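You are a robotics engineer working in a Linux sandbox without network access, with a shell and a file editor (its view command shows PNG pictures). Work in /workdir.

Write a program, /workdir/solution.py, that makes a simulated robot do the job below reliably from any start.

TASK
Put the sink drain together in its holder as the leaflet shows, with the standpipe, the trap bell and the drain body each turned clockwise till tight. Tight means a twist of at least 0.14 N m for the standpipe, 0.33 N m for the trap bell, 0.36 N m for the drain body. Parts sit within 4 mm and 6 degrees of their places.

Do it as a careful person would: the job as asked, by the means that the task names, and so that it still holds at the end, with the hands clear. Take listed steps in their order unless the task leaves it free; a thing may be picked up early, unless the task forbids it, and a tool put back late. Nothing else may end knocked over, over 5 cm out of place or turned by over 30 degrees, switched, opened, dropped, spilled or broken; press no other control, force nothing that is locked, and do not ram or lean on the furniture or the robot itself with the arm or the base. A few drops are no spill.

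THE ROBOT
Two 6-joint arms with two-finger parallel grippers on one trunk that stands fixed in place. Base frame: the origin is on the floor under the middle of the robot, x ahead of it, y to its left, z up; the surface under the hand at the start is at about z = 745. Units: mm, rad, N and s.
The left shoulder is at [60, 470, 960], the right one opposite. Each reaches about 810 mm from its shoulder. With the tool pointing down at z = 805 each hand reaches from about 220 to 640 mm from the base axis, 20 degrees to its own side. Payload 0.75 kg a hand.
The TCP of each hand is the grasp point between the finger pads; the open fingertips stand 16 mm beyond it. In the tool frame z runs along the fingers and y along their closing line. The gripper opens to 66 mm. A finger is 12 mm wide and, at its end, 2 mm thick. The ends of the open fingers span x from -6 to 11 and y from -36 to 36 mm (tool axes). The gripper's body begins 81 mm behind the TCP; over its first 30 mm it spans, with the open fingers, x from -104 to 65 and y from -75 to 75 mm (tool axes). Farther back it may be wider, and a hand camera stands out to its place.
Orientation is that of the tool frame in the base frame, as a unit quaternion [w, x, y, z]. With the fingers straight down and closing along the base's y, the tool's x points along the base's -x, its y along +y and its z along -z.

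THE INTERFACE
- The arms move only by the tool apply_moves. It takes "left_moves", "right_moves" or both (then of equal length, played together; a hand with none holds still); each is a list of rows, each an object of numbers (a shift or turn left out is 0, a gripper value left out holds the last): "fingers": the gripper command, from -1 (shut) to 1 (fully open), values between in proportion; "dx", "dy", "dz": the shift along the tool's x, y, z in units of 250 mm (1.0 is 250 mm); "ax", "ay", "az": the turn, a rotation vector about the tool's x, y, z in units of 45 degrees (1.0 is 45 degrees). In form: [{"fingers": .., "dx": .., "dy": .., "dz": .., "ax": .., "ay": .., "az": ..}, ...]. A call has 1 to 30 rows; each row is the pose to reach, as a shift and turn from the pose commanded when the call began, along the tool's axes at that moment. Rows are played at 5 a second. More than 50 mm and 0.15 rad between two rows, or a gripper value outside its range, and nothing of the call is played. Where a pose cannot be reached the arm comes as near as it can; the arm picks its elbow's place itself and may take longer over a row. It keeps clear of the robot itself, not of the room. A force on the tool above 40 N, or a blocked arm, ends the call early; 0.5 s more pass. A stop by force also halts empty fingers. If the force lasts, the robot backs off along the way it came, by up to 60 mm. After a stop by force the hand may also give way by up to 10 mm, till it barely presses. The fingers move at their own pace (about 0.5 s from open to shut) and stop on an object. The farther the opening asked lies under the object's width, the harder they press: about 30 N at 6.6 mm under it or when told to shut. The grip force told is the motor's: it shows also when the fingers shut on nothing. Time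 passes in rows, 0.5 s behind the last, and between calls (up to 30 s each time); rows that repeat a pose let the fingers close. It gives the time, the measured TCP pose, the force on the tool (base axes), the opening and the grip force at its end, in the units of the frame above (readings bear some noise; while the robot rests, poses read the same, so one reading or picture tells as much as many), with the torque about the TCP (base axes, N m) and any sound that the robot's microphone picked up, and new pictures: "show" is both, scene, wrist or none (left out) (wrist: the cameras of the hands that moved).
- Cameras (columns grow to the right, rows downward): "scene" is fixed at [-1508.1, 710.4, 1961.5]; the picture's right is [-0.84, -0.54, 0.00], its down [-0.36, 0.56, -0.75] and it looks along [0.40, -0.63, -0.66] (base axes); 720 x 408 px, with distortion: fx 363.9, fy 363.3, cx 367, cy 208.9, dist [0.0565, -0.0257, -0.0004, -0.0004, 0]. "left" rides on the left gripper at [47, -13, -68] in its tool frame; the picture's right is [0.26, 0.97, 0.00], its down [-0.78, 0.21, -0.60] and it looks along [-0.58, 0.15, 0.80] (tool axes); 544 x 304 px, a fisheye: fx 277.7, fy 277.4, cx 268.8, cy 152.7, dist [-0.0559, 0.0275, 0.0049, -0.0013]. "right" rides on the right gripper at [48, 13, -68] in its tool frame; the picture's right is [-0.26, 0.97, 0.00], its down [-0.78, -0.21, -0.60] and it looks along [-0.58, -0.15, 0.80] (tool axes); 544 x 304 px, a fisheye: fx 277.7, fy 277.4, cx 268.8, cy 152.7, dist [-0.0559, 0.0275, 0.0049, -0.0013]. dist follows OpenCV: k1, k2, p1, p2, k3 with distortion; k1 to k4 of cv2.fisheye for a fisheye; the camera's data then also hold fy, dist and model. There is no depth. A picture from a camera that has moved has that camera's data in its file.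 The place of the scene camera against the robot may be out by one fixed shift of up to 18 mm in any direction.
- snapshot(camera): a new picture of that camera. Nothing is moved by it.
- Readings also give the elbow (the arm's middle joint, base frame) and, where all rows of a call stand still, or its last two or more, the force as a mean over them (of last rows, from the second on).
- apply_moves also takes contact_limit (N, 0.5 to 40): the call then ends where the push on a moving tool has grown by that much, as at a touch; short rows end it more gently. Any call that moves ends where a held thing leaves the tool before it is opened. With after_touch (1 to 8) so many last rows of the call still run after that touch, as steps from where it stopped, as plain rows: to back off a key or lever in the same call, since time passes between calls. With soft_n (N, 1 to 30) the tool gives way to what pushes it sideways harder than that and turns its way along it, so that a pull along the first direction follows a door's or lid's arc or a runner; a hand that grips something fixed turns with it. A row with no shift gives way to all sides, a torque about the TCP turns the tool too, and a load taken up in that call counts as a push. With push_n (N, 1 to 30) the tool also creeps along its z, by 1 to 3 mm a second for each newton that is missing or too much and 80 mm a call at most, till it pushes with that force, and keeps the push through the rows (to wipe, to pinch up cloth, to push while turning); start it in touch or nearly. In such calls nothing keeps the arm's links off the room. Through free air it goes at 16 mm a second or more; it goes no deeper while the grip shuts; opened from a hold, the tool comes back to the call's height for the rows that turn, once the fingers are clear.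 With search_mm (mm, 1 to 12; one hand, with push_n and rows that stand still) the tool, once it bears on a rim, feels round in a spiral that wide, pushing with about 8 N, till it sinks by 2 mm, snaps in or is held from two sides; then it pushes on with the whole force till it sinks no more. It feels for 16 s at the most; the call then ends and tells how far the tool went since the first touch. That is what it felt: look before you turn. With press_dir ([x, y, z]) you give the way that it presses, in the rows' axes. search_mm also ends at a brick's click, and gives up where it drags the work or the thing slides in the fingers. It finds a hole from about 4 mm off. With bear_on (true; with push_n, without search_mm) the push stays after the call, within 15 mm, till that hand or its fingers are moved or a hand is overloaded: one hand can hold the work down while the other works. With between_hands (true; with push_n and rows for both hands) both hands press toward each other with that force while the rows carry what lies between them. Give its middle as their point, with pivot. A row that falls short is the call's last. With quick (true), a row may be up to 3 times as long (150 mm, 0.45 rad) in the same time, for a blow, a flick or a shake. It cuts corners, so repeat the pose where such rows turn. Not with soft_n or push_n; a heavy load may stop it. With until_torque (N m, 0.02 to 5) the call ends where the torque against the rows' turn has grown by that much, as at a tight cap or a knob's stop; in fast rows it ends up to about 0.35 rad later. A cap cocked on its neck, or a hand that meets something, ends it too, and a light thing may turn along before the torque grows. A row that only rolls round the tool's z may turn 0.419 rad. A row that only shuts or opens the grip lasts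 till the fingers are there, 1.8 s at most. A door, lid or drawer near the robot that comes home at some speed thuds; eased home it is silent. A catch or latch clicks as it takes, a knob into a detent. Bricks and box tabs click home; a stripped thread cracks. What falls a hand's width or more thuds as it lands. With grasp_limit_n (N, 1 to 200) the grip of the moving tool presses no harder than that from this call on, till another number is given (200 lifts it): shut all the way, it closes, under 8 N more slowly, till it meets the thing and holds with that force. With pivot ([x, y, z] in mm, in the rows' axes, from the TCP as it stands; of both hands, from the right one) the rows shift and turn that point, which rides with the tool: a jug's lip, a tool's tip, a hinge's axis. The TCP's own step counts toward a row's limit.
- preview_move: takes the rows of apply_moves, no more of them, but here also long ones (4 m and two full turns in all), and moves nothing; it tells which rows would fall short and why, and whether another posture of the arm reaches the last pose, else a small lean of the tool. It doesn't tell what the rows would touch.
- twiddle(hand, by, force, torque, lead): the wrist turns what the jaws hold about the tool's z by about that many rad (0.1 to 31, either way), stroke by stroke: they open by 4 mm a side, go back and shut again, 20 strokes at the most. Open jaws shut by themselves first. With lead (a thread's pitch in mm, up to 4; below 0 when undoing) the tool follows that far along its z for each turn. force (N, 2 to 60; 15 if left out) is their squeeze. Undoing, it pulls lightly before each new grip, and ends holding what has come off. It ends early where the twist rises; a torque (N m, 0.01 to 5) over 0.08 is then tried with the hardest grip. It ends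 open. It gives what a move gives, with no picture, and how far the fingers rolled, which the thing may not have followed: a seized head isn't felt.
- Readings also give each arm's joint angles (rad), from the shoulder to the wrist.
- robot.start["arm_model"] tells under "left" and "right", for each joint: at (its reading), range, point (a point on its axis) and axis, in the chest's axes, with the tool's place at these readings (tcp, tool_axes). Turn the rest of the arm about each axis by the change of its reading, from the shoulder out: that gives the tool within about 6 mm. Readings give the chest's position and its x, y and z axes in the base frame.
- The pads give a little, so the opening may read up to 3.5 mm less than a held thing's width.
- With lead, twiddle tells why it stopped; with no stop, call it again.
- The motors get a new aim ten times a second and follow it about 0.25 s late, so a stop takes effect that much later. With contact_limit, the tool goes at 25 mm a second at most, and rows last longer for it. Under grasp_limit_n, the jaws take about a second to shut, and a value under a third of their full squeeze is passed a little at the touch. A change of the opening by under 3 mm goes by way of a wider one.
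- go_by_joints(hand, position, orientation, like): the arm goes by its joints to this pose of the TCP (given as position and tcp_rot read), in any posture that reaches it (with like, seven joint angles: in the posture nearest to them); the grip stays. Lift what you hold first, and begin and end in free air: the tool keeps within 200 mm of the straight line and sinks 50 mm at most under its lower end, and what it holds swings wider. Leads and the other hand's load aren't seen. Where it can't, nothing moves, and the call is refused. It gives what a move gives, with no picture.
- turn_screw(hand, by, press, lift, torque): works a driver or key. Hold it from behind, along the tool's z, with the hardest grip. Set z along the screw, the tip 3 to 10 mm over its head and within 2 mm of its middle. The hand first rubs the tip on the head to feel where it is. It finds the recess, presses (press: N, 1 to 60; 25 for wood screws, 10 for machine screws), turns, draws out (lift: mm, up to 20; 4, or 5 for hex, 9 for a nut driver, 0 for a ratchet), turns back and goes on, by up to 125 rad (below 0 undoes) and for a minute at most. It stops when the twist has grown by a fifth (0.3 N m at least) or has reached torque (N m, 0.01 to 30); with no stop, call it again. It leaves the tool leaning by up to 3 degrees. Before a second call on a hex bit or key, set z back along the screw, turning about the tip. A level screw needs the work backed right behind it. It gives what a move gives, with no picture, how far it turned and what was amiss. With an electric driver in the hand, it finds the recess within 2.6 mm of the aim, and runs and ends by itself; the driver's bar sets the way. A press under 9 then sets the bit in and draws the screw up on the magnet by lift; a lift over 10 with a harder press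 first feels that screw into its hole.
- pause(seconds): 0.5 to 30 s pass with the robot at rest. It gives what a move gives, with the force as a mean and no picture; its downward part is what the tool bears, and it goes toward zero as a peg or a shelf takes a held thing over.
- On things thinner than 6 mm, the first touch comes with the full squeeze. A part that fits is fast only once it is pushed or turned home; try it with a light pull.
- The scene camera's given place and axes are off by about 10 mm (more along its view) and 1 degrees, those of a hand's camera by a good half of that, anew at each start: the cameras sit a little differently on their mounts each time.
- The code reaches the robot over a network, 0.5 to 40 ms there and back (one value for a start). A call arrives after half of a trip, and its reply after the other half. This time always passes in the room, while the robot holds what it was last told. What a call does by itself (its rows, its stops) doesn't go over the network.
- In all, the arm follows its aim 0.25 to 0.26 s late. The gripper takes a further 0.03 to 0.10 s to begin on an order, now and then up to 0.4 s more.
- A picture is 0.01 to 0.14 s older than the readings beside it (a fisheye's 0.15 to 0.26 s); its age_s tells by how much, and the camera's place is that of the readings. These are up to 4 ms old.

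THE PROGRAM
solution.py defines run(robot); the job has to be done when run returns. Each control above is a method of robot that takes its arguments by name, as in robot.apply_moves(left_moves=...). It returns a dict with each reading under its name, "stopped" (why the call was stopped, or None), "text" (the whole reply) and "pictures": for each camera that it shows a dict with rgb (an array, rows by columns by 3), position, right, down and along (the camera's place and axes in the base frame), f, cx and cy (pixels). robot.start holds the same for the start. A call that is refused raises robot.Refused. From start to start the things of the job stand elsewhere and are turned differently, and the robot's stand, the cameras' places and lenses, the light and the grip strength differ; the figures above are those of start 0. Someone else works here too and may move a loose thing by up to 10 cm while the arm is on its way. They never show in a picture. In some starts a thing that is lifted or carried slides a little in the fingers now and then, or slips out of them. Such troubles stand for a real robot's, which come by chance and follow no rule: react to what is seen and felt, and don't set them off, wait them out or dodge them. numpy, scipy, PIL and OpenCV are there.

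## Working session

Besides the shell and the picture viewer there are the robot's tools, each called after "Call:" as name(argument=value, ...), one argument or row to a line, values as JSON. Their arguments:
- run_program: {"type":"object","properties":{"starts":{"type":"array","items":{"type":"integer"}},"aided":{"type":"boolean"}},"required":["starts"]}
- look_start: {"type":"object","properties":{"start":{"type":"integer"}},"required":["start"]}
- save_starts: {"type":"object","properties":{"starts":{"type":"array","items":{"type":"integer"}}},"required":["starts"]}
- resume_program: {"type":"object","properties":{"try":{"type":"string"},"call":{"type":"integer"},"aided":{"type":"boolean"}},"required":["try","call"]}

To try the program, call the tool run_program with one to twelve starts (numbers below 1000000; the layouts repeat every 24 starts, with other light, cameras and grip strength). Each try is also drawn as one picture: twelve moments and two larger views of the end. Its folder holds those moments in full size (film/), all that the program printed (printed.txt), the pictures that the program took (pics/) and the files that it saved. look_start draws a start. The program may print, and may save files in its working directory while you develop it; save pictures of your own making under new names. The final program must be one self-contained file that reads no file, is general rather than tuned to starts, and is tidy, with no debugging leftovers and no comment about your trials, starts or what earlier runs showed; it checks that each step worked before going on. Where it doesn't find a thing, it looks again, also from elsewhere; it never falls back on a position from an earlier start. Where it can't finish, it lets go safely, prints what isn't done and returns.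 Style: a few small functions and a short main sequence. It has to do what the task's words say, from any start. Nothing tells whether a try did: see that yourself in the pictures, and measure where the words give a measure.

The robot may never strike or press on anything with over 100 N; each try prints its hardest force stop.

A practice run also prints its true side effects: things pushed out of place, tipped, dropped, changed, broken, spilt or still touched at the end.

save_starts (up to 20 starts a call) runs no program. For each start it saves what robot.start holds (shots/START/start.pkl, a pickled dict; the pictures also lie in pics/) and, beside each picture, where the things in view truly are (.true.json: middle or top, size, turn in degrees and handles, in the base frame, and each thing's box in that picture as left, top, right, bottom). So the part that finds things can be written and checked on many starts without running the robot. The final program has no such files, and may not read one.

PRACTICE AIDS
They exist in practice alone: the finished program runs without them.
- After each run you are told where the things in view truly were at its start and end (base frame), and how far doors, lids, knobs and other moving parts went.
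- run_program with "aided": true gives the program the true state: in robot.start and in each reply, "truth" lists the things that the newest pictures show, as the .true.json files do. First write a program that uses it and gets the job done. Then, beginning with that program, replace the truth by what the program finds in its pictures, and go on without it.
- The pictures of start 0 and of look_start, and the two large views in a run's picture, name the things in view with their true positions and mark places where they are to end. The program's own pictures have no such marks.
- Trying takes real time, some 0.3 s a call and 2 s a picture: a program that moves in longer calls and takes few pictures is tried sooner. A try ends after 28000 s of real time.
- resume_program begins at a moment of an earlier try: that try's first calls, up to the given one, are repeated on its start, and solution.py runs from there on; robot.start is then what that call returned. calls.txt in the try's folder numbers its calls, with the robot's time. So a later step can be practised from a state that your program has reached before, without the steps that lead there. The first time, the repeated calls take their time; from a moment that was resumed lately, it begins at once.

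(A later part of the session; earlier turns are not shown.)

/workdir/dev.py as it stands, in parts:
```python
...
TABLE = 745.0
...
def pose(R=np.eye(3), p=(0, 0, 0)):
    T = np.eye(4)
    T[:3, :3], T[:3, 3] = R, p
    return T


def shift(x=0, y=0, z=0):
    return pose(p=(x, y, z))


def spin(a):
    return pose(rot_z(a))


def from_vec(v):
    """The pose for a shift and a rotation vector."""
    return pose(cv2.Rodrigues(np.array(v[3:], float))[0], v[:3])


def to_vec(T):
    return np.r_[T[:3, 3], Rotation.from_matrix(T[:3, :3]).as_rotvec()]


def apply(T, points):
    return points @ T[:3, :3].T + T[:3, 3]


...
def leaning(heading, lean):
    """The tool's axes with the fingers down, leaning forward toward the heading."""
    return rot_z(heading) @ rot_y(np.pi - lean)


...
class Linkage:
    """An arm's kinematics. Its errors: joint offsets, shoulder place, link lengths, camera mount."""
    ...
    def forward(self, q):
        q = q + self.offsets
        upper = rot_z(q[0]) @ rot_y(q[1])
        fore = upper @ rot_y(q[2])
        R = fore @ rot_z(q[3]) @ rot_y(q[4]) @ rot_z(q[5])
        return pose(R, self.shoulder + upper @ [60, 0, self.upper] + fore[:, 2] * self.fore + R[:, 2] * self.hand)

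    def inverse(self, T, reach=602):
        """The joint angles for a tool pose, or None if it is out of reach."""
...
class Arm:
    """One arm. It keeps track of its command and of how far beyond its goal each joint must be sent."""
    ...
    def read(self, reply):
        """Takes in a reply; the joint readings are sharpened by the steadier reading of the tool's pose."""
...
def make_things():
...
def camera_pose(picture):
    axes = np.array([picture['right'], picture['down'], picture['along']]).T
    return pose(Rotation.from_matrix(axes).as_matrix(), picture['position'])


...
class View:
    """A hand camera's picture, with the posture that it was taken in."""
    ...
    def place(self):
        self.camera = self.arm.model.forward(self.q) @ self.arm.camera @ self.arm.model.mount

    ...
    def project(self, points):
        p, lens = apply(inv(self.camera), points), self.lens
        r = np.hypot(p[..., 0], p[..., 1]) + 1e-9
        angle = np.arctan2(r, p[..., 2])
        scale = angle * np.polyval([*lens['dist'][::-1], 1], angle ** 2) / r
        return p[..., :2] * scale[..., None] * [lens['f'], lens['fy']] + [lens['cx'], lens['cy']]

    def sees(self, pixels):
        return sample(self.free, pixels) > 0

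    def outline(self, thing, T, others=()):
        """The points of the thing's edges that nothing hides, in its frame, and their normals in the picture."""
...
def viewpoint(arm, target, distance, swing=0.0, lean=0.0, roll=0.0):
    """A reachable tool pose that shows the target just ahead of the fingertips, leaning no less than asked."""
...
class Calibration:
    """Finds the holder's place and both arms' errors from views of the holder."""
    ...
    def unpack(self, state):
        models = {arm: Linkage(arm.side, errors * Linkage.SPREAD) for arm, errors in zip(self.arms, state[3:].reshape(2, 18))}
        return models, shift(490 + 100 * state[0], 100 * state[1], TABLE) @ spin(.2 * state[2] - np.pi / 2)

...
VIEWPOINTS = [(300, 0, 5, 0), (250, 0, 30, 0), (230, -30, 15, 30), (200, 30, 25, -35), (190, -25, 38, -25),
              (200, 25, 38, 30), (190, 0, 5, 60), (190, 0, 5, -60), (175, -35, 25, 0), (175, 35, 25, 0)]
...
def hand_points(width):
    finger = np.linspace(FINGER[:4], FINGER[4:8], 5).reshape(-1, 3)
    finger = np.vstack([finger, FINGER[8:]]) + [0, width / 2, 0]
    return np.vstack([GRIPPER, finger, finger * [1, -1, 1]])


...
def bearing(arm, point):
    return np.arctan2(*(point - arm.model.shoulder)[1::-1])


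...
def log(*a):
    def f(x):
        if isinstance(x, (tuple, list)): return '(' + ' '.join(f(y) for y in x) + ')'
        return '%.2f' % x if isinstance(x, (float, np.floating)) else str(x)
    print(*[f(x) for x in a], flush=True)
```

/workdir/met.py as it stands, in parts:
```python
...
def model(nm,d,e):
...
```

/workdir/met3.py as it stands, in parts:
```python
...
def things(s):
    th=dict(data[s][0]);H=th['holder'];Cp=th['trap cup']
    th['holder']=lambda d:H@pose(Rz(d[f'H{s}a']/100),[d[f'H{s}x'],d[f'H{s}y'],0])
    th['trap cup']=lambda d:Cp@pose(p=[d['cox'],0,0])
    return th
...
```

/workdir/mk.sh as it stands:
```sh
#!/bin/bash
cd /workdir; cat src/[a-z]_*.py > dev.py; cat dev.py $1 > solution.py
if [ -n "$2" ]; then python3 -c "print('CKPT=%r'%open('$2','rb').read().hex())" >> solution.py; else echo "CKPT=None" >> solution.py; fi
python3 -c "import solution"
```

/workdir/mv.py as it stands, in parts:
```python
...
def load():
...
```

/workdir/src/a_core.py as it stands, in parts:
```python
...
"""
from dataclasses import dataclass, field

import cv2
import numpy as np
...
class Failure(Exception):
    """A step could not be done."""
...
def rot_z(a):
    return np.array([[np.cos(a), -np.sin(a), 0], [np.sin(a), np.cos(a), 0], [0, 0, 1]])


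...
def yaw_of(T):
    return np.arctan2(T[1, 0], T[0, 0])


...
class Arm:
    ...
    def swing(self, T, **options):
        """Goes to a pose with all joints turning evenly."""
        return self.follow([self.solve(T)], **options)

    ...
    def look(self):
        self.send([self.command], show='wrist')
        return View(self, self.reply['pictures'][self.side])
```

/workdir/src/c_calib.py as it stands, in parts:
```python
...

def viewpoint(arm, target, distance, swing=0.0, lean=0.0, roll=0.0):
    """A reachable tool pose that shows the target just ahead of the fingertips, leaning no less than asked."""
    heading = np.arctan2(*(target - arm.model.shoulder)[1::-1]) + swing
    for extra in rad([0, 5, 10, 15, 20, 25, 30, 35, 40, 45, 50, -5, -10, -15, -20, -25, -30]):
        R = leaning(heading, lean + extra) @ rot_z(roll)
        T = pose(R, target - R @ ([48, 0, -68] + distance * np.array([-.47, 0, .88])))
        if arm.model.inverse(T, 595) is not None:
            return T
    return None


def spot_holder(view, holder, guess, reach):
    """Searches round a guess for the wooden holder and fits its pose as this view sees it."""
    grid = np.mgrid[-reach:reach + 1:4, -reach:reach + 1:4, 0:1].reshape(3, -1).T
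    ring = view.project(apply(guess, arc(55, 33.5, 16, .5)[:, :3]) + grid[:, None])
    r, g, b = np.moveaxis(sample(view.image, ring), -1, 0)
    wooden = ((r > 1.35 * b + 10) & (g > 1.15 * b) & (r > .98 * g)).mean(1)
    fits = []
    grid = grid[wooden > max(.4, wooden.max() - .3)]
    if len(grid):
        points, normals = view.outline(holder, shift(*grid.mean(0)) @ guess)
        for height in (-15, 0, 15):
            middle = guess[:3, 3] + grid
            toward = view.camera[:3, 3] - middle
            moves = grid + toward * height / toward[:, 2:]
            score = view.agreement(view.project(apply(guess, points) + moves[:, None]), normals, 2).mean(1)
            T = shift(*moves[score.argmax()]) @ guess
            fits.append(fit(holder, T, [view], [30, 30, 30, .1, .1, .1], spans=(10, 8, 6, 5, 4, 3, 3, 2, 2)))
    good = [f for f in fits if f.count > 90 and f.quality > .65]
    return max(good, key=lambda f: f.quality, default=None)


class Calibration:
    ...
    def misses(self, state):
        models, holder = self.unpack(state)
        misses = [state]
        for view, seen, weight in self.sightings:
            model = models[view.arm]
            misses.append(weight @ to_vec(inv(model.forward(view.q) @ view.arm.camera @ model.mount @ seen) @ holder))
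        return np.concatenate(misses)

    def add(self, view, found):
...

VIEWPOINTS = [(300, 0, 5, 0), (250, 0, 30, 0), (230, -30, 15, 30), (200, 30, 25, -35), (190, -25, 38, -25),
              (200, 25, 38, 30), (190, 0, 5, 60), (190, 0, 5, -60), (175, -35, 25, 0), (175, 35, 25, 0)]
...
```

```bash
cd /workdir; cat > cov.py <<'E'
from dev import *
import pickle
st=pickle.load(open('shots/0/start.pkl','rb'))
class R: start=st
def mkarm(side):
    a=Arm.__new__(Arm);a.side=side;a.nominal=Linkage(side);a.model=Linkage(side);a.signs=np.array([-1,1,1,-1,1,-1]) if side=='left' else np.ones(6)
    a.read(st);a.camera=inv(a.nominal.forward(a.q))@camera_pose(st['pictures'][side]);a.width=66;return a
arms=[mkarm('left'),mkarm('right')];holder=make_things()[0]
def vp(arm,target,d,sw,lean,roll,floor):
    for dd in range(d,420,10):
        T=viewpoint(arm,target,dd,*rad([sw,lean,roll]))
        if T is not None and apply(T,hand_points(66))[:,2].min()>=floor: return T
def info(arm,T,H):
    arm.q=arm.model.inverse(T);v=View(arm,st['pictures'][arm.side])
    p,n=v.outline(holder,H);px=v.project(apply(H,p));s=v.sees(px);p,n,px=p[s],n[s],px[s]
    e=[.1,.1,.1,.001,.001,.001]
    J=np.transpose([((v.project(apply(H@from_vec(d),p))-px)*n).sum(1) for d in np.diag(e)])/e
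    return v,.7*J.T@J,len(p)
def analyse(VP,floor,Hxy,verbose=False):
    H=shift(*Hxy,TABLE)@spin(-np.pi/2);c=Calibration(arms,holder);c.state[:2]=(Hxy[0]-490)/100,Hxy[1]/100;ns=[]
    for a in arms:
        for d,sw,l,r in VP:
            T=vp(a,H[:3,3]+[0,0,20],d,sw,l,r,floor)
            if T is None: continue
            v,I,n=info(a,T,H);ns.append(n)
            if n>90:c.sightings.append((v,inv(v.camera)@H,np.linalg.cholesky(inv(2*inv(I)+c.SLACK)).T))
    jac=lambda f:np.transpose([(f(c.state+d)-f(c.state))/1e-4 for d in np.eye(39)*1e-4])
    J=jac(c.misses);C=inv(J.T@J);out=[]
    for a in arms:
        T=pose(leaning(bearing(a,H[:3,3]),rad(45 if norm(H[:2,3]-a.model.shoulder[:2])>690 else 35)),H[:3,3]+[0,0,90]);q=a.model.inverse(T,640)
        def f(s):
            m,h=c.unpack(s);return to_vec(inv(h)@m[a].forward(q)@inv(T)@H)*0+np.r_[(inv(h)@m[a].forward(q))[:3,3],to_vec(inv(H)@T@inv(inv(H)@m[a].forward(q))@inv(H)@h)[3:]*57]
        def g(s):
            m,h=c.unpack(s);return (a.camera@m[a].mount@inv(a.camera))[:3,3]
        def k(s):
            m,h=c.unpack(s);return (inv(h)@m[a].forward(q)@a.camera@m[a].mount@inv(a.camera))[:3,3]
        for F in (f,g,k):
            A=jac(F);out.append(np.sqrt(np.diag(A@C@A.T))[:3])
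    if verbose: print(ns)
    return np.round(np.array(out).reshape(2,3,3).max(0),2).tolist()
if __name__=='__main__':
    V2=[(300,0,5,0),(250,0,30,0),(230,-30,15,30),(200,30,15,-35),(190,-45,5,-25),(200,45,5,30),(190,0,0,70),(190,0,0,-70),(175,-35,20,0),(175,35,20,0)]
    V3=[(300,0,5,0),(250,0,30,0),(200,0,0,90),(200,0,0,-90),(200,-60,10,0),(200,60,10,0),(200,-30,20,45),(200,30,20,-45),(200,40,20,45),(200,-40,20,-45)]
    V4=[(300,0,5,0),(250,0,30,0),(180,0,0,120),(180,0,0,-120),(180,-70,10,0),(180,70,10,0),(180,0,25,90),(180,0,25,-90),(180,40,25,-70),(180,-40,25,70)]
    for H in ([440,-10],[540,90]):
        print(H)
        print(' old  ',analyse(VIEWPOINTS,0,H))
        for V in (VIEWPOINTS,V2,V3,V4): print(' 855  ',analyse(V,855,H,True))
E
python3 cov.py
```

```text
[440, -10]
 old   [[0.59, 0.51, 1.43], [0.37, 0.41, 1.57], [0.35, 0.37, 0.32]]
[193, 178, 171, 183, 188, 181, 166, 170, 167, 177, 194, 179, 173, 172, 181, 188, 169, 166, 174, 166]
 855   [[0.6, 0.51, 1.45], [0.45, 0.5, 1.64], [0.49, 0.55, 0.45]]
[193, 178, 171, 174, 158, 164, 162, 166, 165, 175, 194, 179, 173, 170, 169, 162, 153, 155, 173, 165]
 855   [[0.7, 0.61, 1.55], [0.42, 0.52, 1.68], [0.54, 0.59, 0.51]]
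[193, 178, 148, 155, 175, 170, 163, 173, 165, 166, 194, 179, 157, 151, 168, 174, 173, 163, 166, 166]
 855   [[0.67, 0.56, 1.42], [0.37, 0.52, 1.58], [0.51, 0.58, 0.47]]
[193, 178, 157, 172, 163, 170, 160, 173, 186, 171, 194, 179, 174, 158, 166, 165, 173, 161, 174, 183]
 855   [[0.69, 0.58, 1.27], [0.34, 0.46, 1.48], [0.51, 0.56, 0.4]]
[540, 90]Traceback (most recent call last):
  File "/workdir/cov.py", line 47, in <module>
    print(' old  ',analyse(VIEWPOINTS,0,H))
                   ~~~~~~~^^^^^^^^^^^^^^^^
  File "/workdir/cov.py", line 38, in analyse
    A=jac(F);out.append(np.sqrt(np.diag(A@C@A.T))[:3])
  File "/workdir/cov.py", line 27, in <lambda>
    jac=lambda f:np.transpose([(f(c.state+d)-f(c.state))/1e-4 for d in np.eye(39)*1e-4])
                                ~^^^^^^^^^^^
  File "/workdir/cov.py", line 32, in f
    m,h=c.unpack(s);return to_vec(inv(h)@m[a].forward(q)@inv(T)@H)*0+np.r_[(inv(h)@m[a].forward(q))[:3,3],to_vec(inv(H)@T@inv(inv(H)@m[a].forward(q))@inv(H)@h)[3:]*57]
                                         ~~~~~~~~~~~~^^^
  File "/workdir/dev.py", line 88, in forward
    q = q + self.offsets
        ~~^~~~~~~~~~~~~~
TypeError: unsupported operand type(s) for +: 'NoneType' and 'float'
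```

```bash
cd /workdir; python3 - <<'E'
s=open('src/c_calib.py').read()
a=s.index('VIEWPOINTS = ')
s=s[:a]+'''VIEWPOINTS = [(300, 0, 5, 0), (250, 0, 30, 0), (200, -60, 10, 0), (200, -35, 22, 60), (190, 0, 0, 110),
              (190, 0, 25, 80), (200, 60, 10, 0), (200, 35, 22, -60), (190, 0, 0, -110), (190, 0, 25, -80)]


def parking(arm):
    return pose(leaning(0, 0), [320, arm.model.shoulder[1] * .9, 1030])


def calibrate(arms, holder):
    """Each hand looks at the holder from many sides, keeping above all parts."""
    calibration, views = Calibration(arms, holder), []
    for arm in arms:
        arm.swing(parking(arm), width=66)
    for arm in arms:
        count = 0
        for distance, *angles in VIEWPOINTS:
            guess = calibration.unpack(calibration.state)[1]
            T = viewpoint(arm, guess[:3, 3] + [0, 0, 20], distance, *rad(angles), floor=TABLE + 115)
            if T is not None:
                arm.swing(T)
                views.append(arm.look())
                found = spot_holder(views[-1], holder, guess, 160 if holder.pose is None else 70 if count < 2 else 20)
                log('holder', arm.side, T[:3, 3], found and (found.quality, found.count, to_vec(inv(guess) @ found.pose) * [1, 1, 1, 57, 57, 57]))
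                if found:
                    calibration.add(views[-1], found)
                    count += 1
        arm.swing(parking(arm))
        if count < 5:
            raise Failure(f'the {arm.side} hand does not find the holder')
    log('calib', holder.pose[:3, 3], np.degrees(yaw_of(holder.pose)), calibration.state[3:].reshape(2, 18), np.std(calibration.misses(calibration.state)[39:]))
    return views


def overview(arms):
    """Pictures of the whole table from high up."""
    views = []
    for arm in arms:
        for share in (.8, .47, .13):
            arm.swing(pose(leaning(0, rad(-8)), [290, share * arm.model.shoulder[1], 1070]), width=66)
            views.append(arm.look())
        arm.swing(parking(arm))
    return views

'''
a=s.index('def viewpoint');b=s.index('def spot_holder')
s=s[:a]+'''def viewpoint(arm, target, distance, swing=0.0, lean=0.0, roll=0.0, floor=TABLE):
    """A tool pose that shows the target just ahead of the fingertips, as near to the asked one as the arm allows."""
    heading = bearing(arm, target) + swing
    for farther in range(0, 130, 10):
        for extra in rad([0, 5, 10, 15, 20, 25, 30, 35, 40, 45, 50, -5, -10, -15, -20, -25, -30]):
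            R = leaning(heading, lean + extra) @ rot_z(roll)
            T = pose(R, target - R @ ([48, 0, -68] + (distance + farther) * np.array([-.47, 0, .88])))
            if arm.model.inverse(T, 595) is not None:
                if apply(T, hand_points(66))[:, 2].min() > floor:
                    return T
                break
    return None


'''+s[b:]
open('src/c_calib.py','w').write(s)
E
cat > m.py <<'E'
def run(robot):
    arms=[Arm(robot,'left'),Arm(robot,'right')];things=make_things();holder=things[0]
    views=calibrate(arms,holder)
    ov=overview(arms)
    for v in views: v.place()
    truth={}
    for a in arms:
        pass
    pickle.dump(([(v.arm.side,v.q,v.width,{k:x for k,x in v.lens.items()},v.camera) for v in ov+views],[(a.side,a.model.__dict__,a.camera) for a in arms],holder.pose),open('views.pkl','wb'))
E
./mk.sh m.py; cat > t.py <<'E'
from cov import *
for H in ([440,-10],[540,90],[540,-110],[440,90],[440,-110]):
  for a in arms:
    Ts=[parking(a)]+[viewpoint(a,np.r_[H,765.],d,*rad(ang),floor=860) for d,*ang in VIEWPOINTS]+[parking(a)]
    qs=[a.model.inverse(T) for T in Ts if T is not None]
    print(H,a.side,len(qs)-2,[int(min(apply(a.model.forward(q),hand_points(66))[:,2].min() for q in np.linspace(p,r,20))) for p,r in zip(qs,qs[1:])])
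E
python3 t.py
```

```text
[440, -10] left 10 [934, 864, 861, 861, 860, 860, 861, 861, 860, 860, 867]
[440, -10] right 10 [934, 864, 861, 861, 860, 860, 861, 861, 860, 860, 867]
[540, 90] left 10 [934, 864, 861, 861, 860, 860, 861, 861, 860, 860, 867]
[540, 90] right 6 [911, 864, 858, 861, 861, 861, 867]
[540, -110] left 6 [911, 864, 858, 861, 861, 861, 865]
[540, -110] right 10 [934, 864, 861, 861, 860, 860, 861, 861, 860, 860, 867]
[440, 90] left 10 [934, 864, 861, 861, 863, 865, 861, 861, 863, 865, 867]
[440, 90] right 10 [934, 864, 852, 857, 859, 866, 847, 857, 859, 866, 867]
[440, -110] left 8 [924, 864, 859, 858, 866, 861, 858, 866, 867]
[440, -110] right 10 [934, 860, 858, 861, 863, 865, 861, 861, 863, 865, 867]
```

```bash
cd /workdir; python3 - <<'E'
s=open('src/c_calib.py').read()
a=s.index('def viewpoint');b=s.index('def spot_holder')
s=s[:a]+'''def viewpoint(arm, target, distance, swing=0.0, lean=0.0, roll=0.0, floor=TABLE):
    """A tool pose that shows the target just ahead of the fingertips, as near to the asked one as the arm allows."""
    for share, farther in product((1, .6, .3, 0), range(0, 130, 10)):
        for extra in rad([0, 5, 10, 15, 20, 25, 30, 35, 40, 45, 50, -5, -10, -15, -20, -25, -30]):
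            R = leaning(bearing(arm, target) + share * swing, lean + extra) @ rot_z(roll)
            T = pose(R, target - R @ ([48, 0, -68] + (distance + farther) * np.array([-.47, 0, .88])))
            if arm.model.inverse(T, 595) is not None:
                if apply(T, hand_points(66))[:, 2].min() > floor:
                    return T
                break
    raise Failure(f'the {arm.side} hand cannot look at {target.round()}')


'''+s[b:]
s=s.replace('''            if T is not None:
                arm.swing(T)
                views.append(arm.look())
                found = spot_holder(views[-1], holder, guess, 160 if holder.pose is None else 70 if count < 2 else 20)
                log('holder', arm.side, T[:3, 3], found and (found.quality, found.count, to_vec(inv(guess) @ found.pose) * [1, 1, 1, 57, 57, 57]))
                if found:
                    calibration.add(views[-1], found)
                    count += 1
''','''            arm.swing(T)
            views.append(arm.look())
            found = spot_holder(views[-1], holder, guess, 160 if holder.pose is None else 70 if count < 2 else 20)
            log('holder', arm.side, T[:3, 3], found and (found.quality, found.count, to_vec(inv(guess) @ found.pose) * [1, 1, 1, 57, 57, 57]))
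            if found:
                calibration.add(views[-1], found)
                count += 1
''').replace('TABLE + 115','TABLE + 120')
open('src/c_calib.py','w').write(s)
s=open('src/a_core.py').read()
s=s.replace('from dataclasses import dataclass, field\n','from dataclasses import dataclass\nfrom itertools import product\n')
open('src/a_core.py','w').write(s)
E
./mk.sh m.py; sed -i 's/floor=860/floor=865/' t.py; python3 t.py
```

```text
[440, -10] left 10 [934, 869, 869, 869, 869, 867, 866, 869, 869, 867, 867]
[440, -10] right 10 [934, 869, 869, 869, 869, 867, 866, 869, 869, 867, 867]
[540, 90] left 10 [934, 869, 869, 869, 869, 867, 866, 869, 869, 867, 867]
[540, 90] right 10 [911, 869, 864, 865, 865, 867, 860, 865, 865, 867, 867]
[540, -110] left 10 [911, 869, 865, 865, 865, 865, 859, 865, 865, 865, 865]
[540, -110] right 10 [934, 869, 869, 869, 869, 867, 866, 869, 869, 867, 867]
[440, 90] left 10 [934, 869, 869, 869, 865, 865, 866, 869, 865, 865, 867]
[440, 90] right 10 [934, 869, 867, 866, 863, 866, 865, 866, 863, 866, 867]
[440, -110] left 10 [924, 869, 868, 866, 862, 866, 865, 866, 862, 866, 867]
[440, -110] right 10 [934, 869, 869, 869, 865, 865, 866, 869, 865, 865, 867]
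```

Call:
run_program(
  starts=[0,1,2,3,4,5,6,7,8,9,10,11],
)

```text
start 0: the program ran to its end; ended at 130 s after 60 calls; force stops 0; side effects: none; picture: runs/027_start0/film.png
truly, at the start (base frame, mm): trap cup middle [439.0, 241.0, 778.0], turned -63.0 degrees; gasket middle [332.0, -247.0, 759.0], turned -71.0 degrees; strainer basket middle [485.0, -254.0, 763.0], turned -119.0 degrees; splash guard middle [289.0, -50.0, 758.0], turned 99.0 degrees; standpipe middle [438.0, -141.0, 767.0], turned 175.0 degrees; trap bell middle [295.0, 65.0, 774.0], turned -94.0 degrees; drain body middle [647.0, -311.0, 792.0], turned -16.0 degrees; gasket rest middle [332.0, -247.0, 751.0], turned -71.0 degrees; leaflet middle [716.0, 66.0, 878.0], turned -85.0 degrees; valve plate middle [361.0, -515.0, 750.0], turned -90.0 degrees; dark post middle [525.0, -555.0, 824.0], turned -90.0 degrees; pale post middle [585.0, -555.0, 827.0], turned -90.0 degrees
truly, at the end (base frame, mm): trap cup middle [439.0, 241.0, 778.0], turned -63.0 degrees; gasket middle [332.0, -247.0, 759.0], turned -71.0 degrees; strainer basket middle [485.0, -254.0, 763.0], turned -119.0 degrees; splash guard middle [289.0, -50.0, 758.0], turned 99.0 degrees; standpipe middle [438.0, -141.0, 767.0], turned 175.0 degrees; trap bell middle [295.0, 65.0, 774.0], turned -94.0 degrees; drain body middle [647.0, -311.0, 792.0], turned -16.0 degrees; valve plate middle [361.0, -515.0, 750.0], turned -90.0 degrees; dark post middle [525.0, -555.0, 824.0], turned -90.0 degrees; gasket rest middle [332.0, -247.0, 751.0], turned -71.0 degrees; dark post middle [525.0, -615.0, 824.0], turned -90.0 degrees; pale post middle [585.0, -555.0, 827.0], turned -90.0 degrees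; wide ring plate middle [349.0, -665.0, 750.0], turned 90.0 degrees; pale post middle [585.0, -615.0, 827.0], turned -90.0 degrees; dark post middle [525.0, -675.0, 824.0], turned -90.0 degrees; post holder middle [555.0, -615.0, 762.0], turned -90.0 degrees
holder left [415.93  80.96 952.15] (0.80 145 [  9.38 -47.06  -3.71   0.75   0.23   0.66])
holder left [333.09 129.24 888.24] (0.88 172 [ 8.25 -6.45 -0.2   0.48 -0.61 -1.3 ])
holder left [465.49  59.81 886.92] (0.84 173 [-0.78 -0.93  0.05 -0.5  -0.28  0.02])
holder left [495.21  81.59 900.19] (0.88 168 [-0.2   0.86  0.21  0.22 -0.08  0.03])
holder left [474.68  18.58 891.98] (0.82 155 [ 0.03 -0.21  0.48  0.07  0.79 -0.04])
holder left [443.32  85.78 897.66] (0.72 172 [ 0.91  0.46 -0.98  0.28 -0.51  0.07])
holder left [353.17 -26.37 886.92] (0.91 181 [ 0.58  0.22  0.42 -0.08 -0.39 -0.23])
holder left [325.51 -48.49 900.19] (0.90 176 [ 0.52 -0.14  0.09 -0.14 -0.16 -0.2 ])
holder left [391.7  -44.59 891.98] (0.81 166 [-0.02 -0.28  0.28 -0.03 -0.66 -0.05])
holder left [334.56   2.57 897.66] None
holder right [364.92 -99.79 952.15] (0.80 169 [-1.1   2.38  4.91 -1.82  1.28 -2.12])
holder right [ 324.12 -150.61  888.24] (0.94 182 [ 2.17  0.45 -0.56 -0.04 -0.02 -0.22])
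holder right [357.61   1.55 886.92] (0.89 162 [-3.98 -1.83 -0.62 -0.32  0.5   0.09])
holder right [331.23  25.08 900.19] (0.89 177 [ 0.2  -0.34  0.29 -0.09  0.2   0.1 ])
holder right [397.46  18.8  891.98] (0.81 168 [-0.16  0.11  0.9  -0.27  0.48 -0.1 ])
holder right [338.65 -26.4  897.66] (0.90 176 [ 0.64  0.11 -0.18 -0.01 -0.09 -0.22])
holder right [468.18 -89.34 886.92] (0.82 174 [-0.29 -0.17 -0.   -0.21 -0.03  0.02])
holder right [ 496.08 -111.36  900.19] (0.89 163 [ 0.52  0.22  0.5  -0.06 -0.12  0.05])
holder right [477.81 -47.5  891.98] (0.79 155 [ 0.33  0.09  0.62  0.02 -0.48  0.06])
holder right [ 444.39 -113.39  897.66] (0.85 167 [ 0.14 -0.29  0.22 -0.05  0.1  -0.14])
calib [439.86 -11.76 745.  ] -90.12 [[ 0.75  0.13  0.26 -0.71 -0.03  0.65  0.17 -0.1   0.35  0.4  -0.31 -0.14  0.02  0.78 -0.33 -0.15  0.88  0.85]
 [ 0.87  0.22 -0.12 -0.93  0.05 -0.58 -0.17  0.1  -0.16 -0.09 -0.07  0.18  0.59 -0.37  0.92 -0.73  0.42  0.07]] 0.37

start 1: the program ran to its end; ended at 130 s after 60 calls; force stops 0; side effects: none; picture: runs/027_start1/film.png
truly, at the start (base frame, mm): trap cup middle [590.0, 181.0, 778.0], turned -82.0 degrees; gasket middle [394.0, -253.0, 759.0], turned -80.0 degrees; strainer basket middle [643.0, -405.0, 763.0], turned -104.0 degrees; splash guard middle [409.0, 118.0, 758.0], turned -13.0 degrees; standpipe middle [399.0, -100.0, 767.0], turned 61.0 degrees; trap bell middle [397.0, 243.0, 774.0], turned 8.0 degrees; drain body middle [605.0, -234.0, 792.0], turned 113.0 degrees; gasket rest middle [394.0, -253.0, 751.0], turned -80.0 degrees; valve plate middle [461.0, -565.0, 750.0], turned -90.0 degrees
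truly, at the end (base frame, mm): trap cup middle [590.0, 181.0, 778.0], turned -82.0 degrees; gasket middle [394.0, -253.0, 759.0], turned -80.0 degrees; strainer basket middle [643.0, -405.0, 763.0], turned -104.0 degrees; splash guard middle [409.0, 118.0, 758.0], turned -13.0 degrees; standpipe middle [399.0, -100.0, 767.0], turned 61.0 degrees; trap bell middle [397.0, 243.0, 774.0], turned 8.0 degrees; drain body middle [605.0, -234.0, 792.0], turned 113.0 degrees; valve plate middle [461.0, -565.0, 750.0], turned -90.0 degrees; gasket rest middle [394.0, -253.0, 751.0], turned -80.0 degrees; dark post middle [625.0, -605.0, 824.0], turned -90.0 degrees; wide ring plate middle [449.0, -715.0, 750.0], turned 90.0 degrees; dark post middle [625.0, -665.0, 824.0], turned -90.0 degrees
holder left [415.93  80.96 952.15] (0.91 186 [44.23 49.54 -5.93 -0.09  1.87  0.78])
holder left [418.35  84.   888.24] (0.92 172 [ 8.92 -5.09 -6.6  -0.52  0.67 -0.96])
holder left [525.75  51.   884.06] (0.90 173 [-0.94  1.38  0.48  0.03 -0.2  -0.  ])
holder left [607.27 112.61 904.78] (0.89 171 [-0.94  0.2   0.8   0.24  0.09  0.08])
holder left [549.55  13.8  900.1 ] (0.85 168 [0.16 0.31 0.03 0.02 0.02 0.26])
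holder left [540.11  35.69 897.66] (0.84 167 [ 0.03  0.11 -0.12 -0.01 -0.15  0.16])
holder left [424.58 -41.17 884.06] (0.92 185 [ 0.38  0.3  -0.29  0.27  0.05 -0.11])
holder left [ 354.04 -113.75  904.78] (0.91 187 [ 0.13  0.07 -0.14  0.05  0.19  0.36])
holder left [458.93 -67.74 900.1 ] (0.87 182 [-0.34 -0.13  0.13 -0.08 -0.09 -0.03])
holder left [438.11 -55.7  897.66] (0.88 177 [ 0.01  0.3   0.05  0.2  -0.17 -0.12])
holder right [ 455.31 -136.76  952.15] (0.79 171 [ 1.77  1.83  1.53  0.58 -2.14  3.58])
holder right [ 406.95 -177.29  888.24] (0.91 184 [ 1.28 -1.7  -1.47  0.16 -0.24 -0.14])
holder right [451.32 -26.6  886.55] (0.91 178 [ 4.7  -2.12  1.33  0.63 -0.95 -0.26])
holder right [445.29  -4.3  900.19] (0.90 179 [ 0.16 -0.37 -0.24  0.22  0.05 -0.09])
holder right [500.82 -29.03 891.22] (0.84 178 [-0.15 -0.14  0.67  0.09  0.71 -0.02])
holder right [443.35 -56.13 897.66] (0.89 184 [ 0.8  -0.06 -0.37  0.22 -0.12 -0.09])
holder right [ 562.97 -157.38  886.55] (0.87 175 [-0.21 -0.07  0.56  0.06 -0.17 -0.06])
holder right [ 583.32 -167.11  900.19] (0.82 174 [ 0.38  0.61  0.87 -0.09 -0.29 -0.21])
holder right [ 568.   -107.98  891.22] (0.80 153 [ 1.46 -0.25  1.01  0.35 -0.69 -0.24])
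holder right [ 531.98 -159.96  897.66] (0.80 179 [ 0.48 -0.11  0.61  0.05 -0.22 -0.13])
calib [544.96 -59.11 745.  ] -90.21 [[ 0.85  0.2  -0.16 -0.7  -0.52  0.73  0.03  0.52  0.16 -0.07 -0.64 -0.01 -0.22  1.    0.64 -0.28  0.34  0.5 ]
 [-0.48  0.22 -0.66  0.66 -0.5   0.88 -0.04 -0.51 -0.04 -0.07 -0.37  0.17  0.2  -0.59  0.67  1.17 -0.05  0.18]] 0.43

start 2: the program ran to its end; ended at 130 s after 60 calls; force stops 0; side effects: none; picture: runs/027_start2/film.png
truly, at the start (base frame, mm): trap cup middle [519.0, 272.0, 778.0], turned -66.0 degrees; gasket middle [409.0, -159.0, 759.0], turned -99.0 degrees; strainer basket middle [417.0, -316.0, 763.0], turned -74.0 degrees; splash guard middle [326.0, 3.0, 758.0], turned 63.0 degrees; standpipe middle [400.0, 369.0, 767.0], turned -64.0 degrees; trap bell middle [369.0, 171.0, 774.0], turned -59.0 degrees; drain body middle [572.0, -94.0, 792.0], turned 98.0 degrees; gasket rest middle [409.0, -159.0, 751.0], turned -99.0 degrees
truly, at the end (base frame, mm): trap cup middle [519.0, 272.0, 778.0], turned -66.0 degrees; gasket middle [409.0, -159.0, 759.0], turned -99.0 degrees; strainer basket middle [417.0, -316.0, 763.0], turned -74.0 degrees; splash guard middle [326.0, 3.0, 758.0], turned 63.0 degrees; standpipe middle [400.0, 369.0, 767.0], turned -64.0 degrees; trap bell middle [369.0, 171.0, 774.0], turned -59.0 degrees; drain body middle [572.0, -94.0, 792.0], turned 98.0 degrees; valve plate middle [411.0, -465.0, 750.0], turned -90.0 degrees; dark post middle [575.0, -505.0, 824.0], turned -90.0 degrees; wide ring plate middle [399.0, -615.0, 750.0], turned 90.0 degrees; dark post middle [575.0, -565.0, 824.0], turned -90.0 degrees; pale post middle [635.0, -505.0, 827.0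], turned -90.0 degrees; dark post middle [575.0, -625.0, 824.0], turned -90.0 degrees; gasket rest middle [409.0, -159.0, 751.0], turned -99.0 degrees; pale post middle [635.0, -565.0, 827.0], turned -90.0 degrees; post holder middle [605.0, -565.0, 762.0], turned -90.0 degrees
holder left [415.93  80.96 952.15] (0.89 175 [-63.    10.34   2.02   1.13   4.13   5.46])
holder left [369.92 180.17 888.24] (0.89 168 [ 17.61 -11.7   -6.06  -1.61   0.72  -0.89])
holder left [516.46 118.03 886.92] (0.89 177 [ 8.05 -2.04 -0.87 -1.04  1.36  0.07])
holder left [536.75 129.94 900.19] (0.86 170 [-0.92 -1.12 -0.43 -0.34  0.07 -0.16])
holder left [515.77  72.68 891.22] (0.83 155 [-0.4  -0.17  0.69  0.28  0.36  0.01])
holder left [484.96 128.18 897.66] (0.89 175 [ 0.27 -0.54  0.12  0.05 -0.18  0.13])
holder left [407.8    6.28 886.92] (0.88 179 [ 0.81  0.38  0.   -0.06  0.   -0.18])
holder left [383.13 -19.19 900.19] (0.91 187 [ 1.   -0.75  0.17 -0.24 -0.04  0.02])
holder left [440.7   -0.22 891.22] (0.81 181 [-0.06 -0.32 -0.05  0.07 -0.12 -0.02])
holder left [386.5   32.37 897.66] (0.92 184 [-0.28  0.06 -0.59  0.13  0.06  0.06])
holder right [416.28 -57.37 952.15] (0.80 156 [-22.43   5.71   1.52   2.83   0.09   7.75])
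holder right [ 377.36 -103.08  888.24] (0.84 182 [-2.08  0.46 -0.7   0.78 -0.32  0.51])
holder right [353.69  59.02 885.37] (0.89 183 [ 6.72 -7.84  2.01  0.48 -0.55 -0.27])
holder right [368.87  71.32 898.2 ] (0.91 166 [-0.52 -0.19  0.1   0.5   0.02  0.  ])
holder right [433.92  49.58 898.33] (0.89 176 [ 0.25 -0.08  0.2  -0.06  0.52 -0.14])
holder right [392.64  20.29 897.66] (0.91 181 [ 0.33  0.2  -0.28  0.29 -0.02 -0.13])
holder right [ 540.72 -102.47  885.37] None
holder right [550.26 -85.72 898.2 ] None
holder right [518.86 -24.36 898.33] (0.84 156 [ 0.26  0.11  0.79 -0.2  -0.8  -0.1 ])
holder right [496.28 -68.71 897.66] (0.84 158 [ 0.15  0.05  0.58  0.02 -0.2  -0.2 ])
calib [493.29  32.93 745.  ] -90.89 [[ 0.96 -0.02 -0.13 -1.71 -0.87  3.02 -0.05  0.65  0.04 -0.14 -0.54  0.14  0.58 -0.67  0.37  0.47 -0.14  0.33]
 [-1.71 -0.23  0.39  0.6   0.35  2.24  0.05 -0.66  0.22 -0.02 -0.41 -0.05  1.65 -0.38 -0.63  1.07 -0.37  0.01]] 0.38

start 3: the program ran to its end; ended at 131 s after 60 calls; force stops 0; side effects: none; picture: runs/027_start3/film.png
truly, at the start (base frame, mm): trap cup middle [570.0, 255.0, 778.0], turned -75.0 degrees; gasket middle [394.0, -208.0, 759.0], turned -94.0 degrees; strainer basket middle [604.0, -333.0, 763.0], turned -101.0 degrees; splash guard middle [388.0, -22.0, 758.0], turned 79.0 degrees; standpipe middle [483.0, 121.0, 767.0], turned 162.0 degrees; trap bell middle [419.0, 284.0, 774.0], turned -28.0 degrees; drain body middle [613.0, -187.0, 792.0], turned 104.0 degrees; drip valve middle [385.0, -820.0, 777.0], turned -90.0 degrees; valve holder middle [385.0, -820.0, 763.0], turned -90.0 degrees; wide ring plate middle [449.0, -665.0, 750.0], turned 90.0 degrees; tower base middle [545.0, -850.0, 762.0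], turned -90.0 degrees; dark post middle [625.0, -675.0, 824.0], turned -90.0 degrees; valve plate middle [461.0, -515.0, 750.0], turned -90.0 degrees; dark post middle [625.0, -615.0, 824.0], turned -90.0 degrees; dark post middle [625.0, -555.0, 824.0], turned -90.0 degrees; gasket rest middle [394.0, -208.0, 751.0], turned -94.0 degrees
truly, at the end (base frame, mm): trap cup middle [570.0, 255.0, 778.0], turned -75.0 degrees; gasket middle [394.0, -208.0, 759.0], turned -94.0 degrees; strainer basket middle [604.0, -333.0, 763.0], turned -101.0 degrees; splash guard middle [388.0, -22.0, 758.0], turned 79.0 degrees; standpipe middle [483.0, 121.0, 767.0], turned 162.0 degrees; trap bell middle [419.0, 284.0, 774.0], turned -28.0 degrees; drain body middle [613.0, -187.0, 792.0], turned 104.0 degrees; valve plate middle [461.0, -515.0, 750.0], turned -90.0 degrees; gasket rest middle [394.0, -208.0, 751.0], turned -94.0 degrees; dark post middle [625.0, -555.0, 824.0], turned -90.0 degrees; wide ring plate middle [449.0, -665.0, 750.0], turned 90.0 degrees; dark post middle [625.0, -615.0, 824.0], turned -90.0 degrees; pale post middle [685.0, -555.0, 827.0], turned -90.0 degrees
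holder left [415.93  80.96 952.15] (0.83 188 [44.62 43.92 -8.49  1.39 -0.24 -9.42])
holder left [408.29  90.77 888.24] (0.92 185 [-0.68 12.74  2.01  4.18  2.3  -5.09])
holder left [519.8   75.19 894.77] (0.85 169 [-0.69 -2.08  1.86 -0.49  0.   -0.06])
holder left [583.5 109.1 898.2] (0.87 168 [-1.06  0.47  0.39  0.33  0.23  0.15])
holder left [548.13  54.51 895.49] (0.85 165 [-0.88 -0.04  0.47  0.21  0.48  0.19])
holder left [531.08  89.27 897.66] (0.86 178 [-0.04 -0.18 -0.07  0.07 -0.02  0.1 ])
holder left [436.83   3.95 886.55] (0.91 183 [-0.02 -0.27  0.19  0.32 -0.01  0.04])
holder left [412.2  -59.41 898.2 ] (0.88 183 [0.13 0.12 0.65 0.13 0.11 0.05])
holder left [467.95 -25.28 895.49] (0.84 183 [-0.33  0.32 -0.09  0.07 -0.34 -0.01])
holder left [433.39  -6.97 897.66] (0.88 184 [-0.02  0.65 -0.1   0.29  0.03  0.03])
holder right [455.88 -88.59 952.15] (0.78 193 [ -4.78  14.5  -12.71  -1.41   0.76  -0.76])
holder right [ 412.31 -130.82  888.24] (0.77 179 [-1.84  8.58 -0.49 -0.77  0.32 -0.14])
holder right [369.03  41.86 888.24] (0.87 163 [ 5.51 -1.48  1.79 -0.28 -0.26 -0.72])
holder right [417.83  41.19 898.2 ] (0.89 183 [-0.54 -0.72 -0.8  -0.06 -0.21 -0.22])
holder right [481.15  13.9  898.33] (0.81 179 [ 0.01 -0.23  0.53 -0.01  0.25 -0.12])
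holder right [437.63 -11.21 897.66] (0.88 179 [-0.21  0.33  0.13  0.16  0.21  0.08])
holder right [ 575.45 -155.25  891.35] (0.78 167 [-0.22  0.65 -0.87  0.01  0.24  0.09])
holder right [ 584.52 -131.67  898.2 ] (0.76 160 [ 0.51  0.29  0.67 -0.07  0.13 -0.  ])
holder right [559.17 -67.54 898.33] (0.78 155 [-0.34  0.24  0.48 -0.24 -0.68  0.05])
holder right [ 532.35 -109.79  897.66] (0.90 173 [-0.85  0.59  0.56 -0.04  0.23  0.01])
calib [538.88  -8.28 745.  ] -89.67 [[ 0.55  0.05 -0.01 -0.19  0.48 -3.61  0.13  0.2   0.14  0.18  0.1  -0.23  0.8  -0.41 -3.22 -0.27  0.58 -0.21]
 [ 0.66  0.1   0.42 -0.35 -0.28 -0.25 -0.14 -0.2   0.61 -0.03  0.03 -0.24  0.86 -0.33 -3.43 -0.36 -0.17 -0.3 ]] 0.43

start 4: the program ran to its end; ended at 131 s after 60 calls; force stops 0; side effects: none; picture: runs/027_start4/film.png
truly, at the start (base frame, mm): trap cup middle [518.0, 217.0, 778.0], turned -104.0 degrees; gasket middle [323.0, -247.0, 759.0], turned -105.0 degrees; strainer basket middle [513.0, -331.0, 763.0], turned -71.0 degrees; splash guard middle [301.0, 54.0, 758.0], turned -63.0 degrees; standpipe middle [400.0, 128.0, 767.0], turned -179.0 degrees; trap bell middle [301.0, 177.0, 774.0], turned -146.0 degrees; drain body middle [545.0, -182.0, 792.0], turned -78.0 degrees; gasket rest middle [323.0, -247.0, 751.0], turned -105.0 degrees; valve plate middle [361.0, -515.0, 750.0], turned -90.0 degrees; leaflet middle [756.0, -87.0, 878.0], turned -88.0 degrees; dark post middle [525.0, -555.0, 824.0], turned -90.0 degrees
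truly, at the end (base frame, mm): trap cup middle [518.0, 217.0, 778.0], turned -104.0 degrees; gasket middle [323.0, -247.0, 759.0], turned -105.0 degrees; strainer basket middle [513.0, -331.0, 763.0], turned -71.0 degrees; splash guard middle [301.0, 54.0, 758.0], turned -63.0 degrees; standpipe middle [400.0, 128.0, 767.0], turned -179.0 degrees; trap bell middle [301.0, 177.0, 774.0], turned -146.0 degrees; drain body middle [456.0, -216.0, 792.0], turned -81.0 degrees; valve plate middle [361.0, -515.0, 750.0], turned -90.0 degrees; dark post middle [525.0, -555.0, 824.0], turned -90.0 degrees; gasket rest middle [323.0, -247.0, 751.0], turned -105.0 degrees; dark post middle [525.0, -615.0, 824.0], turned -90.0 degrees; pale post middle [585.0, -555.0, 827.0], turned -90.0 degrees; wide ring plate middle [349.0, -665.0, 750.0], turned 90.0 degrees; pale post middle [585.0, -615.0, 827.0], turned -90.0 degrees; dark post middle [525.0, -675.0, 824.0], turned -90.0 degrees; post holder middle [555.0, -615.0, 762.0], turned -90.0 degrees
holder left [415.93  80.96 952.15] (0.82 150 [ -4.71 -55.5   -1.05   0.13   2.16  -2.14])
holder left [325.   131.61 888.24] (0.91 182 [ 4.19 -3.04 -2.69  0.32  0.27 -0.85])
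holder left [467.21  60.94 886.92] (0.85 183 [-1.29  6.87 -0.83  0.13 -0.13  0.11])
holder left [497.8   79.98 900.19] (0.85 164 [-1.27  0.01  0.08  0.29  0.17  0.03])
holder left [471.27  26.37 891.22] (0.83 149 [-0.15 -0.61  0.76 -0.1   0.56 -0.02])
holder left [446.27  84.76 897.66] (0.85 164 [ 0.22 -0.1   0.29 -0.14 -0.26  0.12])
holder left [356.41 -28.   886.92] (0.84 172 [ 0.53  0.36  0.29  0.11 -0.42 -0.29])
holder left [328.82 -50.23 900.19] (0.88 173 [ 0.19 -0.45  0.12 -0.17  0.    0.01])
holder left [395.05 -46.17 891.98] (0.77 165 [-0.01 -0.32  0.15  0.03 -0.37 -0.18])
holder left [337.79   0.77 897.66] (0.89 176 [-0.05  0.02 -0.2   0.01 -0.06 -0.12])
holder right [ 367.7  -100.91  952.15] (0.66 177 [-10.56  13.2   -3.69  -0.19   1.17  -2.85])
holder right [ 327.89 -149.85  888.24] (0.86 182 [-3.98 -1.4   0.34 -0.08  0.15  0.6 ])
holder right [360.67   0.88 886.92] (0.88 171 [ 4.63 -0.3   1.5   0.53 -0.11 -0.22])
holder right [332.84  23.55 900.19] (0.87 177 [ 0.09 -0.96 -0.2  -0.01  0.16  0.13])
holder right [399.09  17.23 891.98] (0.79 173 [-0.45 -0.29  0.51  0.14  0.01 -0.15])
holder right [340.63 -27.17 897.66] (0.86 178 [ 0.23  0.31  0.01  0.14 -0.02  0.03])
holder right [469.8  -90.7  886.92] (0.79 179 [-0.7  -0.29  0.27 -0.02 -0.14 -0.11])
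holder right [ 497.71 -112.69  900.19] (0.81 163 [ 0.24  0.47  0.81 -0.18 -0.3   0.13])
holder right [479.79 -48.58 891.98] (0.78 157 [ 0.46  0.19  0.76  0.1  -0.54 -0.  ])
holder right [ 446.15 -114.38  897.66] (0.82 175 [ 0.21 -0.2  -0.26  0.03 -0.01 -0.03])
calib [441.76 -12.78 745.  ] -90.43 [[ 0.64 -0.03  0.11 -0.92 -0.44 -0.37  0.03  0.33  0.16 -0.07 -0.24  0.12 -0.67  0.6   1.48 -1.    0.88  0.59]
 [-0.34  0.3  -0.33 -0.04  0.25 -1.35 -0.03 -0.32  0.19 -0.03 -0.19 -0.16  0.31 -0.43 -1.7   0.08 -0.68 -0.95]] 0.34

start 5: the program ran to its end; ended at 129 s after 60 calls; force stops 0; side effects: none; picture: runs/027_start5/film.png
truly, at the start (base frame, mm): trap cup middle [553.0, 282.0, 778.0], turned -85.0 degrees; gasket middle [415.0, -81.0, 759.0], turned -78.0 degrees; strainer basket middle [537.0, -231.0, 763.0], turned -108.0 degrees; splash guard middle [413.0, 346.0, 758.0], turned -98.0 degrees; standpipe middle [553.0, 400.0, 767.0], turned 152.0 degrees; trap bell middle [394.0, 125.0, 774.0], turned -78.0 degrees; drain body middle [590.0, -73.0, 792.0], turned -149.0 degrees; gasket rest middle [415.0, -81.0, 751.0], turned -78.0 degrees; valve plate middle [461.0, -415.0, 750.0], turned -90.0 degrees; leaflet middle [812.0, 188.0, 878.0], turned -95.0 degrees
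truly, at the end (base frame, mm): trap cup middle [553.0, 282.0, 778.0], turned -85.0 degrees; gasket middle [415.0, -81.0, 759.0], turned -78.0 degrees; strainer basket middle [537.0, -231.0, 763.0], turned -108.0 degrees; splash guard middle [413.0, 346.0, 758.0], turned -98.0 degrees; standpipe middle [553.0, 400.0, 767.0], turned 152.0 degrees; trap bell middle [394.0, 125.0, 774.0], turned -78.0 degrees; drain body middle [590.0, -73.0, 792.0], turned -149.0 degrees; valve plate middle [461.0, -415.0, 750.0], turned -90.0 degrees; wide ring plate middle [449.0, -565.0, 750.0], turned 90.0 degrees; dark post middle [625.0, -455.0, 824.0], turned -90.0 degrees; dark post middle [625.0, -515.0, 824.0], turned -90.0 degrees; drip valve middle [385.0, -720.0, 777.0], turned -90.0 degrees; valve holder middle [385.0, -720.0, 763.0], turned -90.0 degrees; dark post middle [625.0, -575.0, 824.0], turned -90.0 degrees; pale post middle [685.0, -455.0, 827.0], turned -90.0 degrees; pale post middle [685.0, -515.0, 827.0], turned -90.0 degrees
holder left [415.93  80.96 952.15] (0.95 156 [-96.66  53.84  -3.85   0.35   2.63  -1.61])
holder left [401.28 201.83 888.24] (0.93 187 [ 3.76 -2.79 -6.87 -0.02  1.95 -0.05])
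holder left [552.22 166.77 886.92] (0.87 177 [-0.97  1.07  1.62  0.02  0.07  0.1 ])
holder left [576.55 193.75 900.19] (0.89 172 [-1.31 -0.04  0.36  0.19  0.29  0.19])
holder left [563.19 134.89 891.22] (0.86 159 [-0.96  0.28  0.82 -0.2   1.09  0.12])
holder left [526.04 185.88 897.66] (0.84 174 [ 0.18  0.37 -0.34  0.28 -0.05  0.17])
holder left [465.18  55.53 886.92] (0.85 171 [ 0.23  0.73 -0.11  0.49  0.38 -0.07])
holder left [443.75  27.02 900.19] (0.81 192 [-0.36  0.59 -0.38  0.43  0.63  0.19])
holder left [498.8   53.17 891.22] (0.85 178 [-0.34  0.51 -0.15  0.54 -0.14 -0.12])
holder left [440.87  78.54 897.66] (0.90 183 [-0.27  0.42 -0.11  0.33  0.28 -0.  ])
holder right [450.25 -20.98 930.25] (0.81 159 [ 1.5  -5.64  0.42 -0.35 -2.27  1.59])
holder right [428.59 -45.35 888.24] (0.90 183 [ 2.55 -0.56  0.24  0.   -0.21 -0.18])
holder right [406.07  57.17 885.37] (0.94 189 [-0.9  -0.09  0.53 -0.03 -0.17 -0.15])
holder right [389.75  93.69 900.36] (0.91 190 [ 1.45  0.54 -0.31  0.05  0.02 -0.05])
holder right [452.04  81.26 903.15] (0.91 193 [-0.24  0.37  0.91  0.08  0.1  -0.04])
holder right [430.33  68.18 897.81] (0.93 187 [-0.27 -0.08 -0.06  0.05  0.02  0.09])
holder right [533.23 -53.18 885.37] (0.69 181 [-0.3  -0.07  0.22  0.21  0.   -0.13])
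holder right [570.62 -65.25 900.36] None
holder right [550.3   -4.67 903.15] (0.74 175 [ 0.77  0.28  0.39 -0.16 -0.29 -0.1 ])
holder right [540.56 -27.65 897.81] (0.74 177 [ 0.54  0.22  0.2   0.1  -0.06 -0.26])
calib [545.18  89.29 745.  ] -90.05 [[ 0.46  0.15 -0.37 -0.53 -0.46 -0.43  0.04  0.28 -0.01 -0.25  0.1  -0.11  0.09  0.13 -0.63 -0.36 -0.13 -0.23]
 [-0.11  0.03 -0.05  0.21 -0.7   0.47 -0.05 -0.29 -0.16 -0.02 -0.54  0.23 -0.91 -1.05  0.79 -0.24  0.34  0.5 ]] 0.45

start 6: the program ran to its end; ended at 128 s after 60 calls; force stops 0; side effects: none; picture: runs/027_start6/film.png
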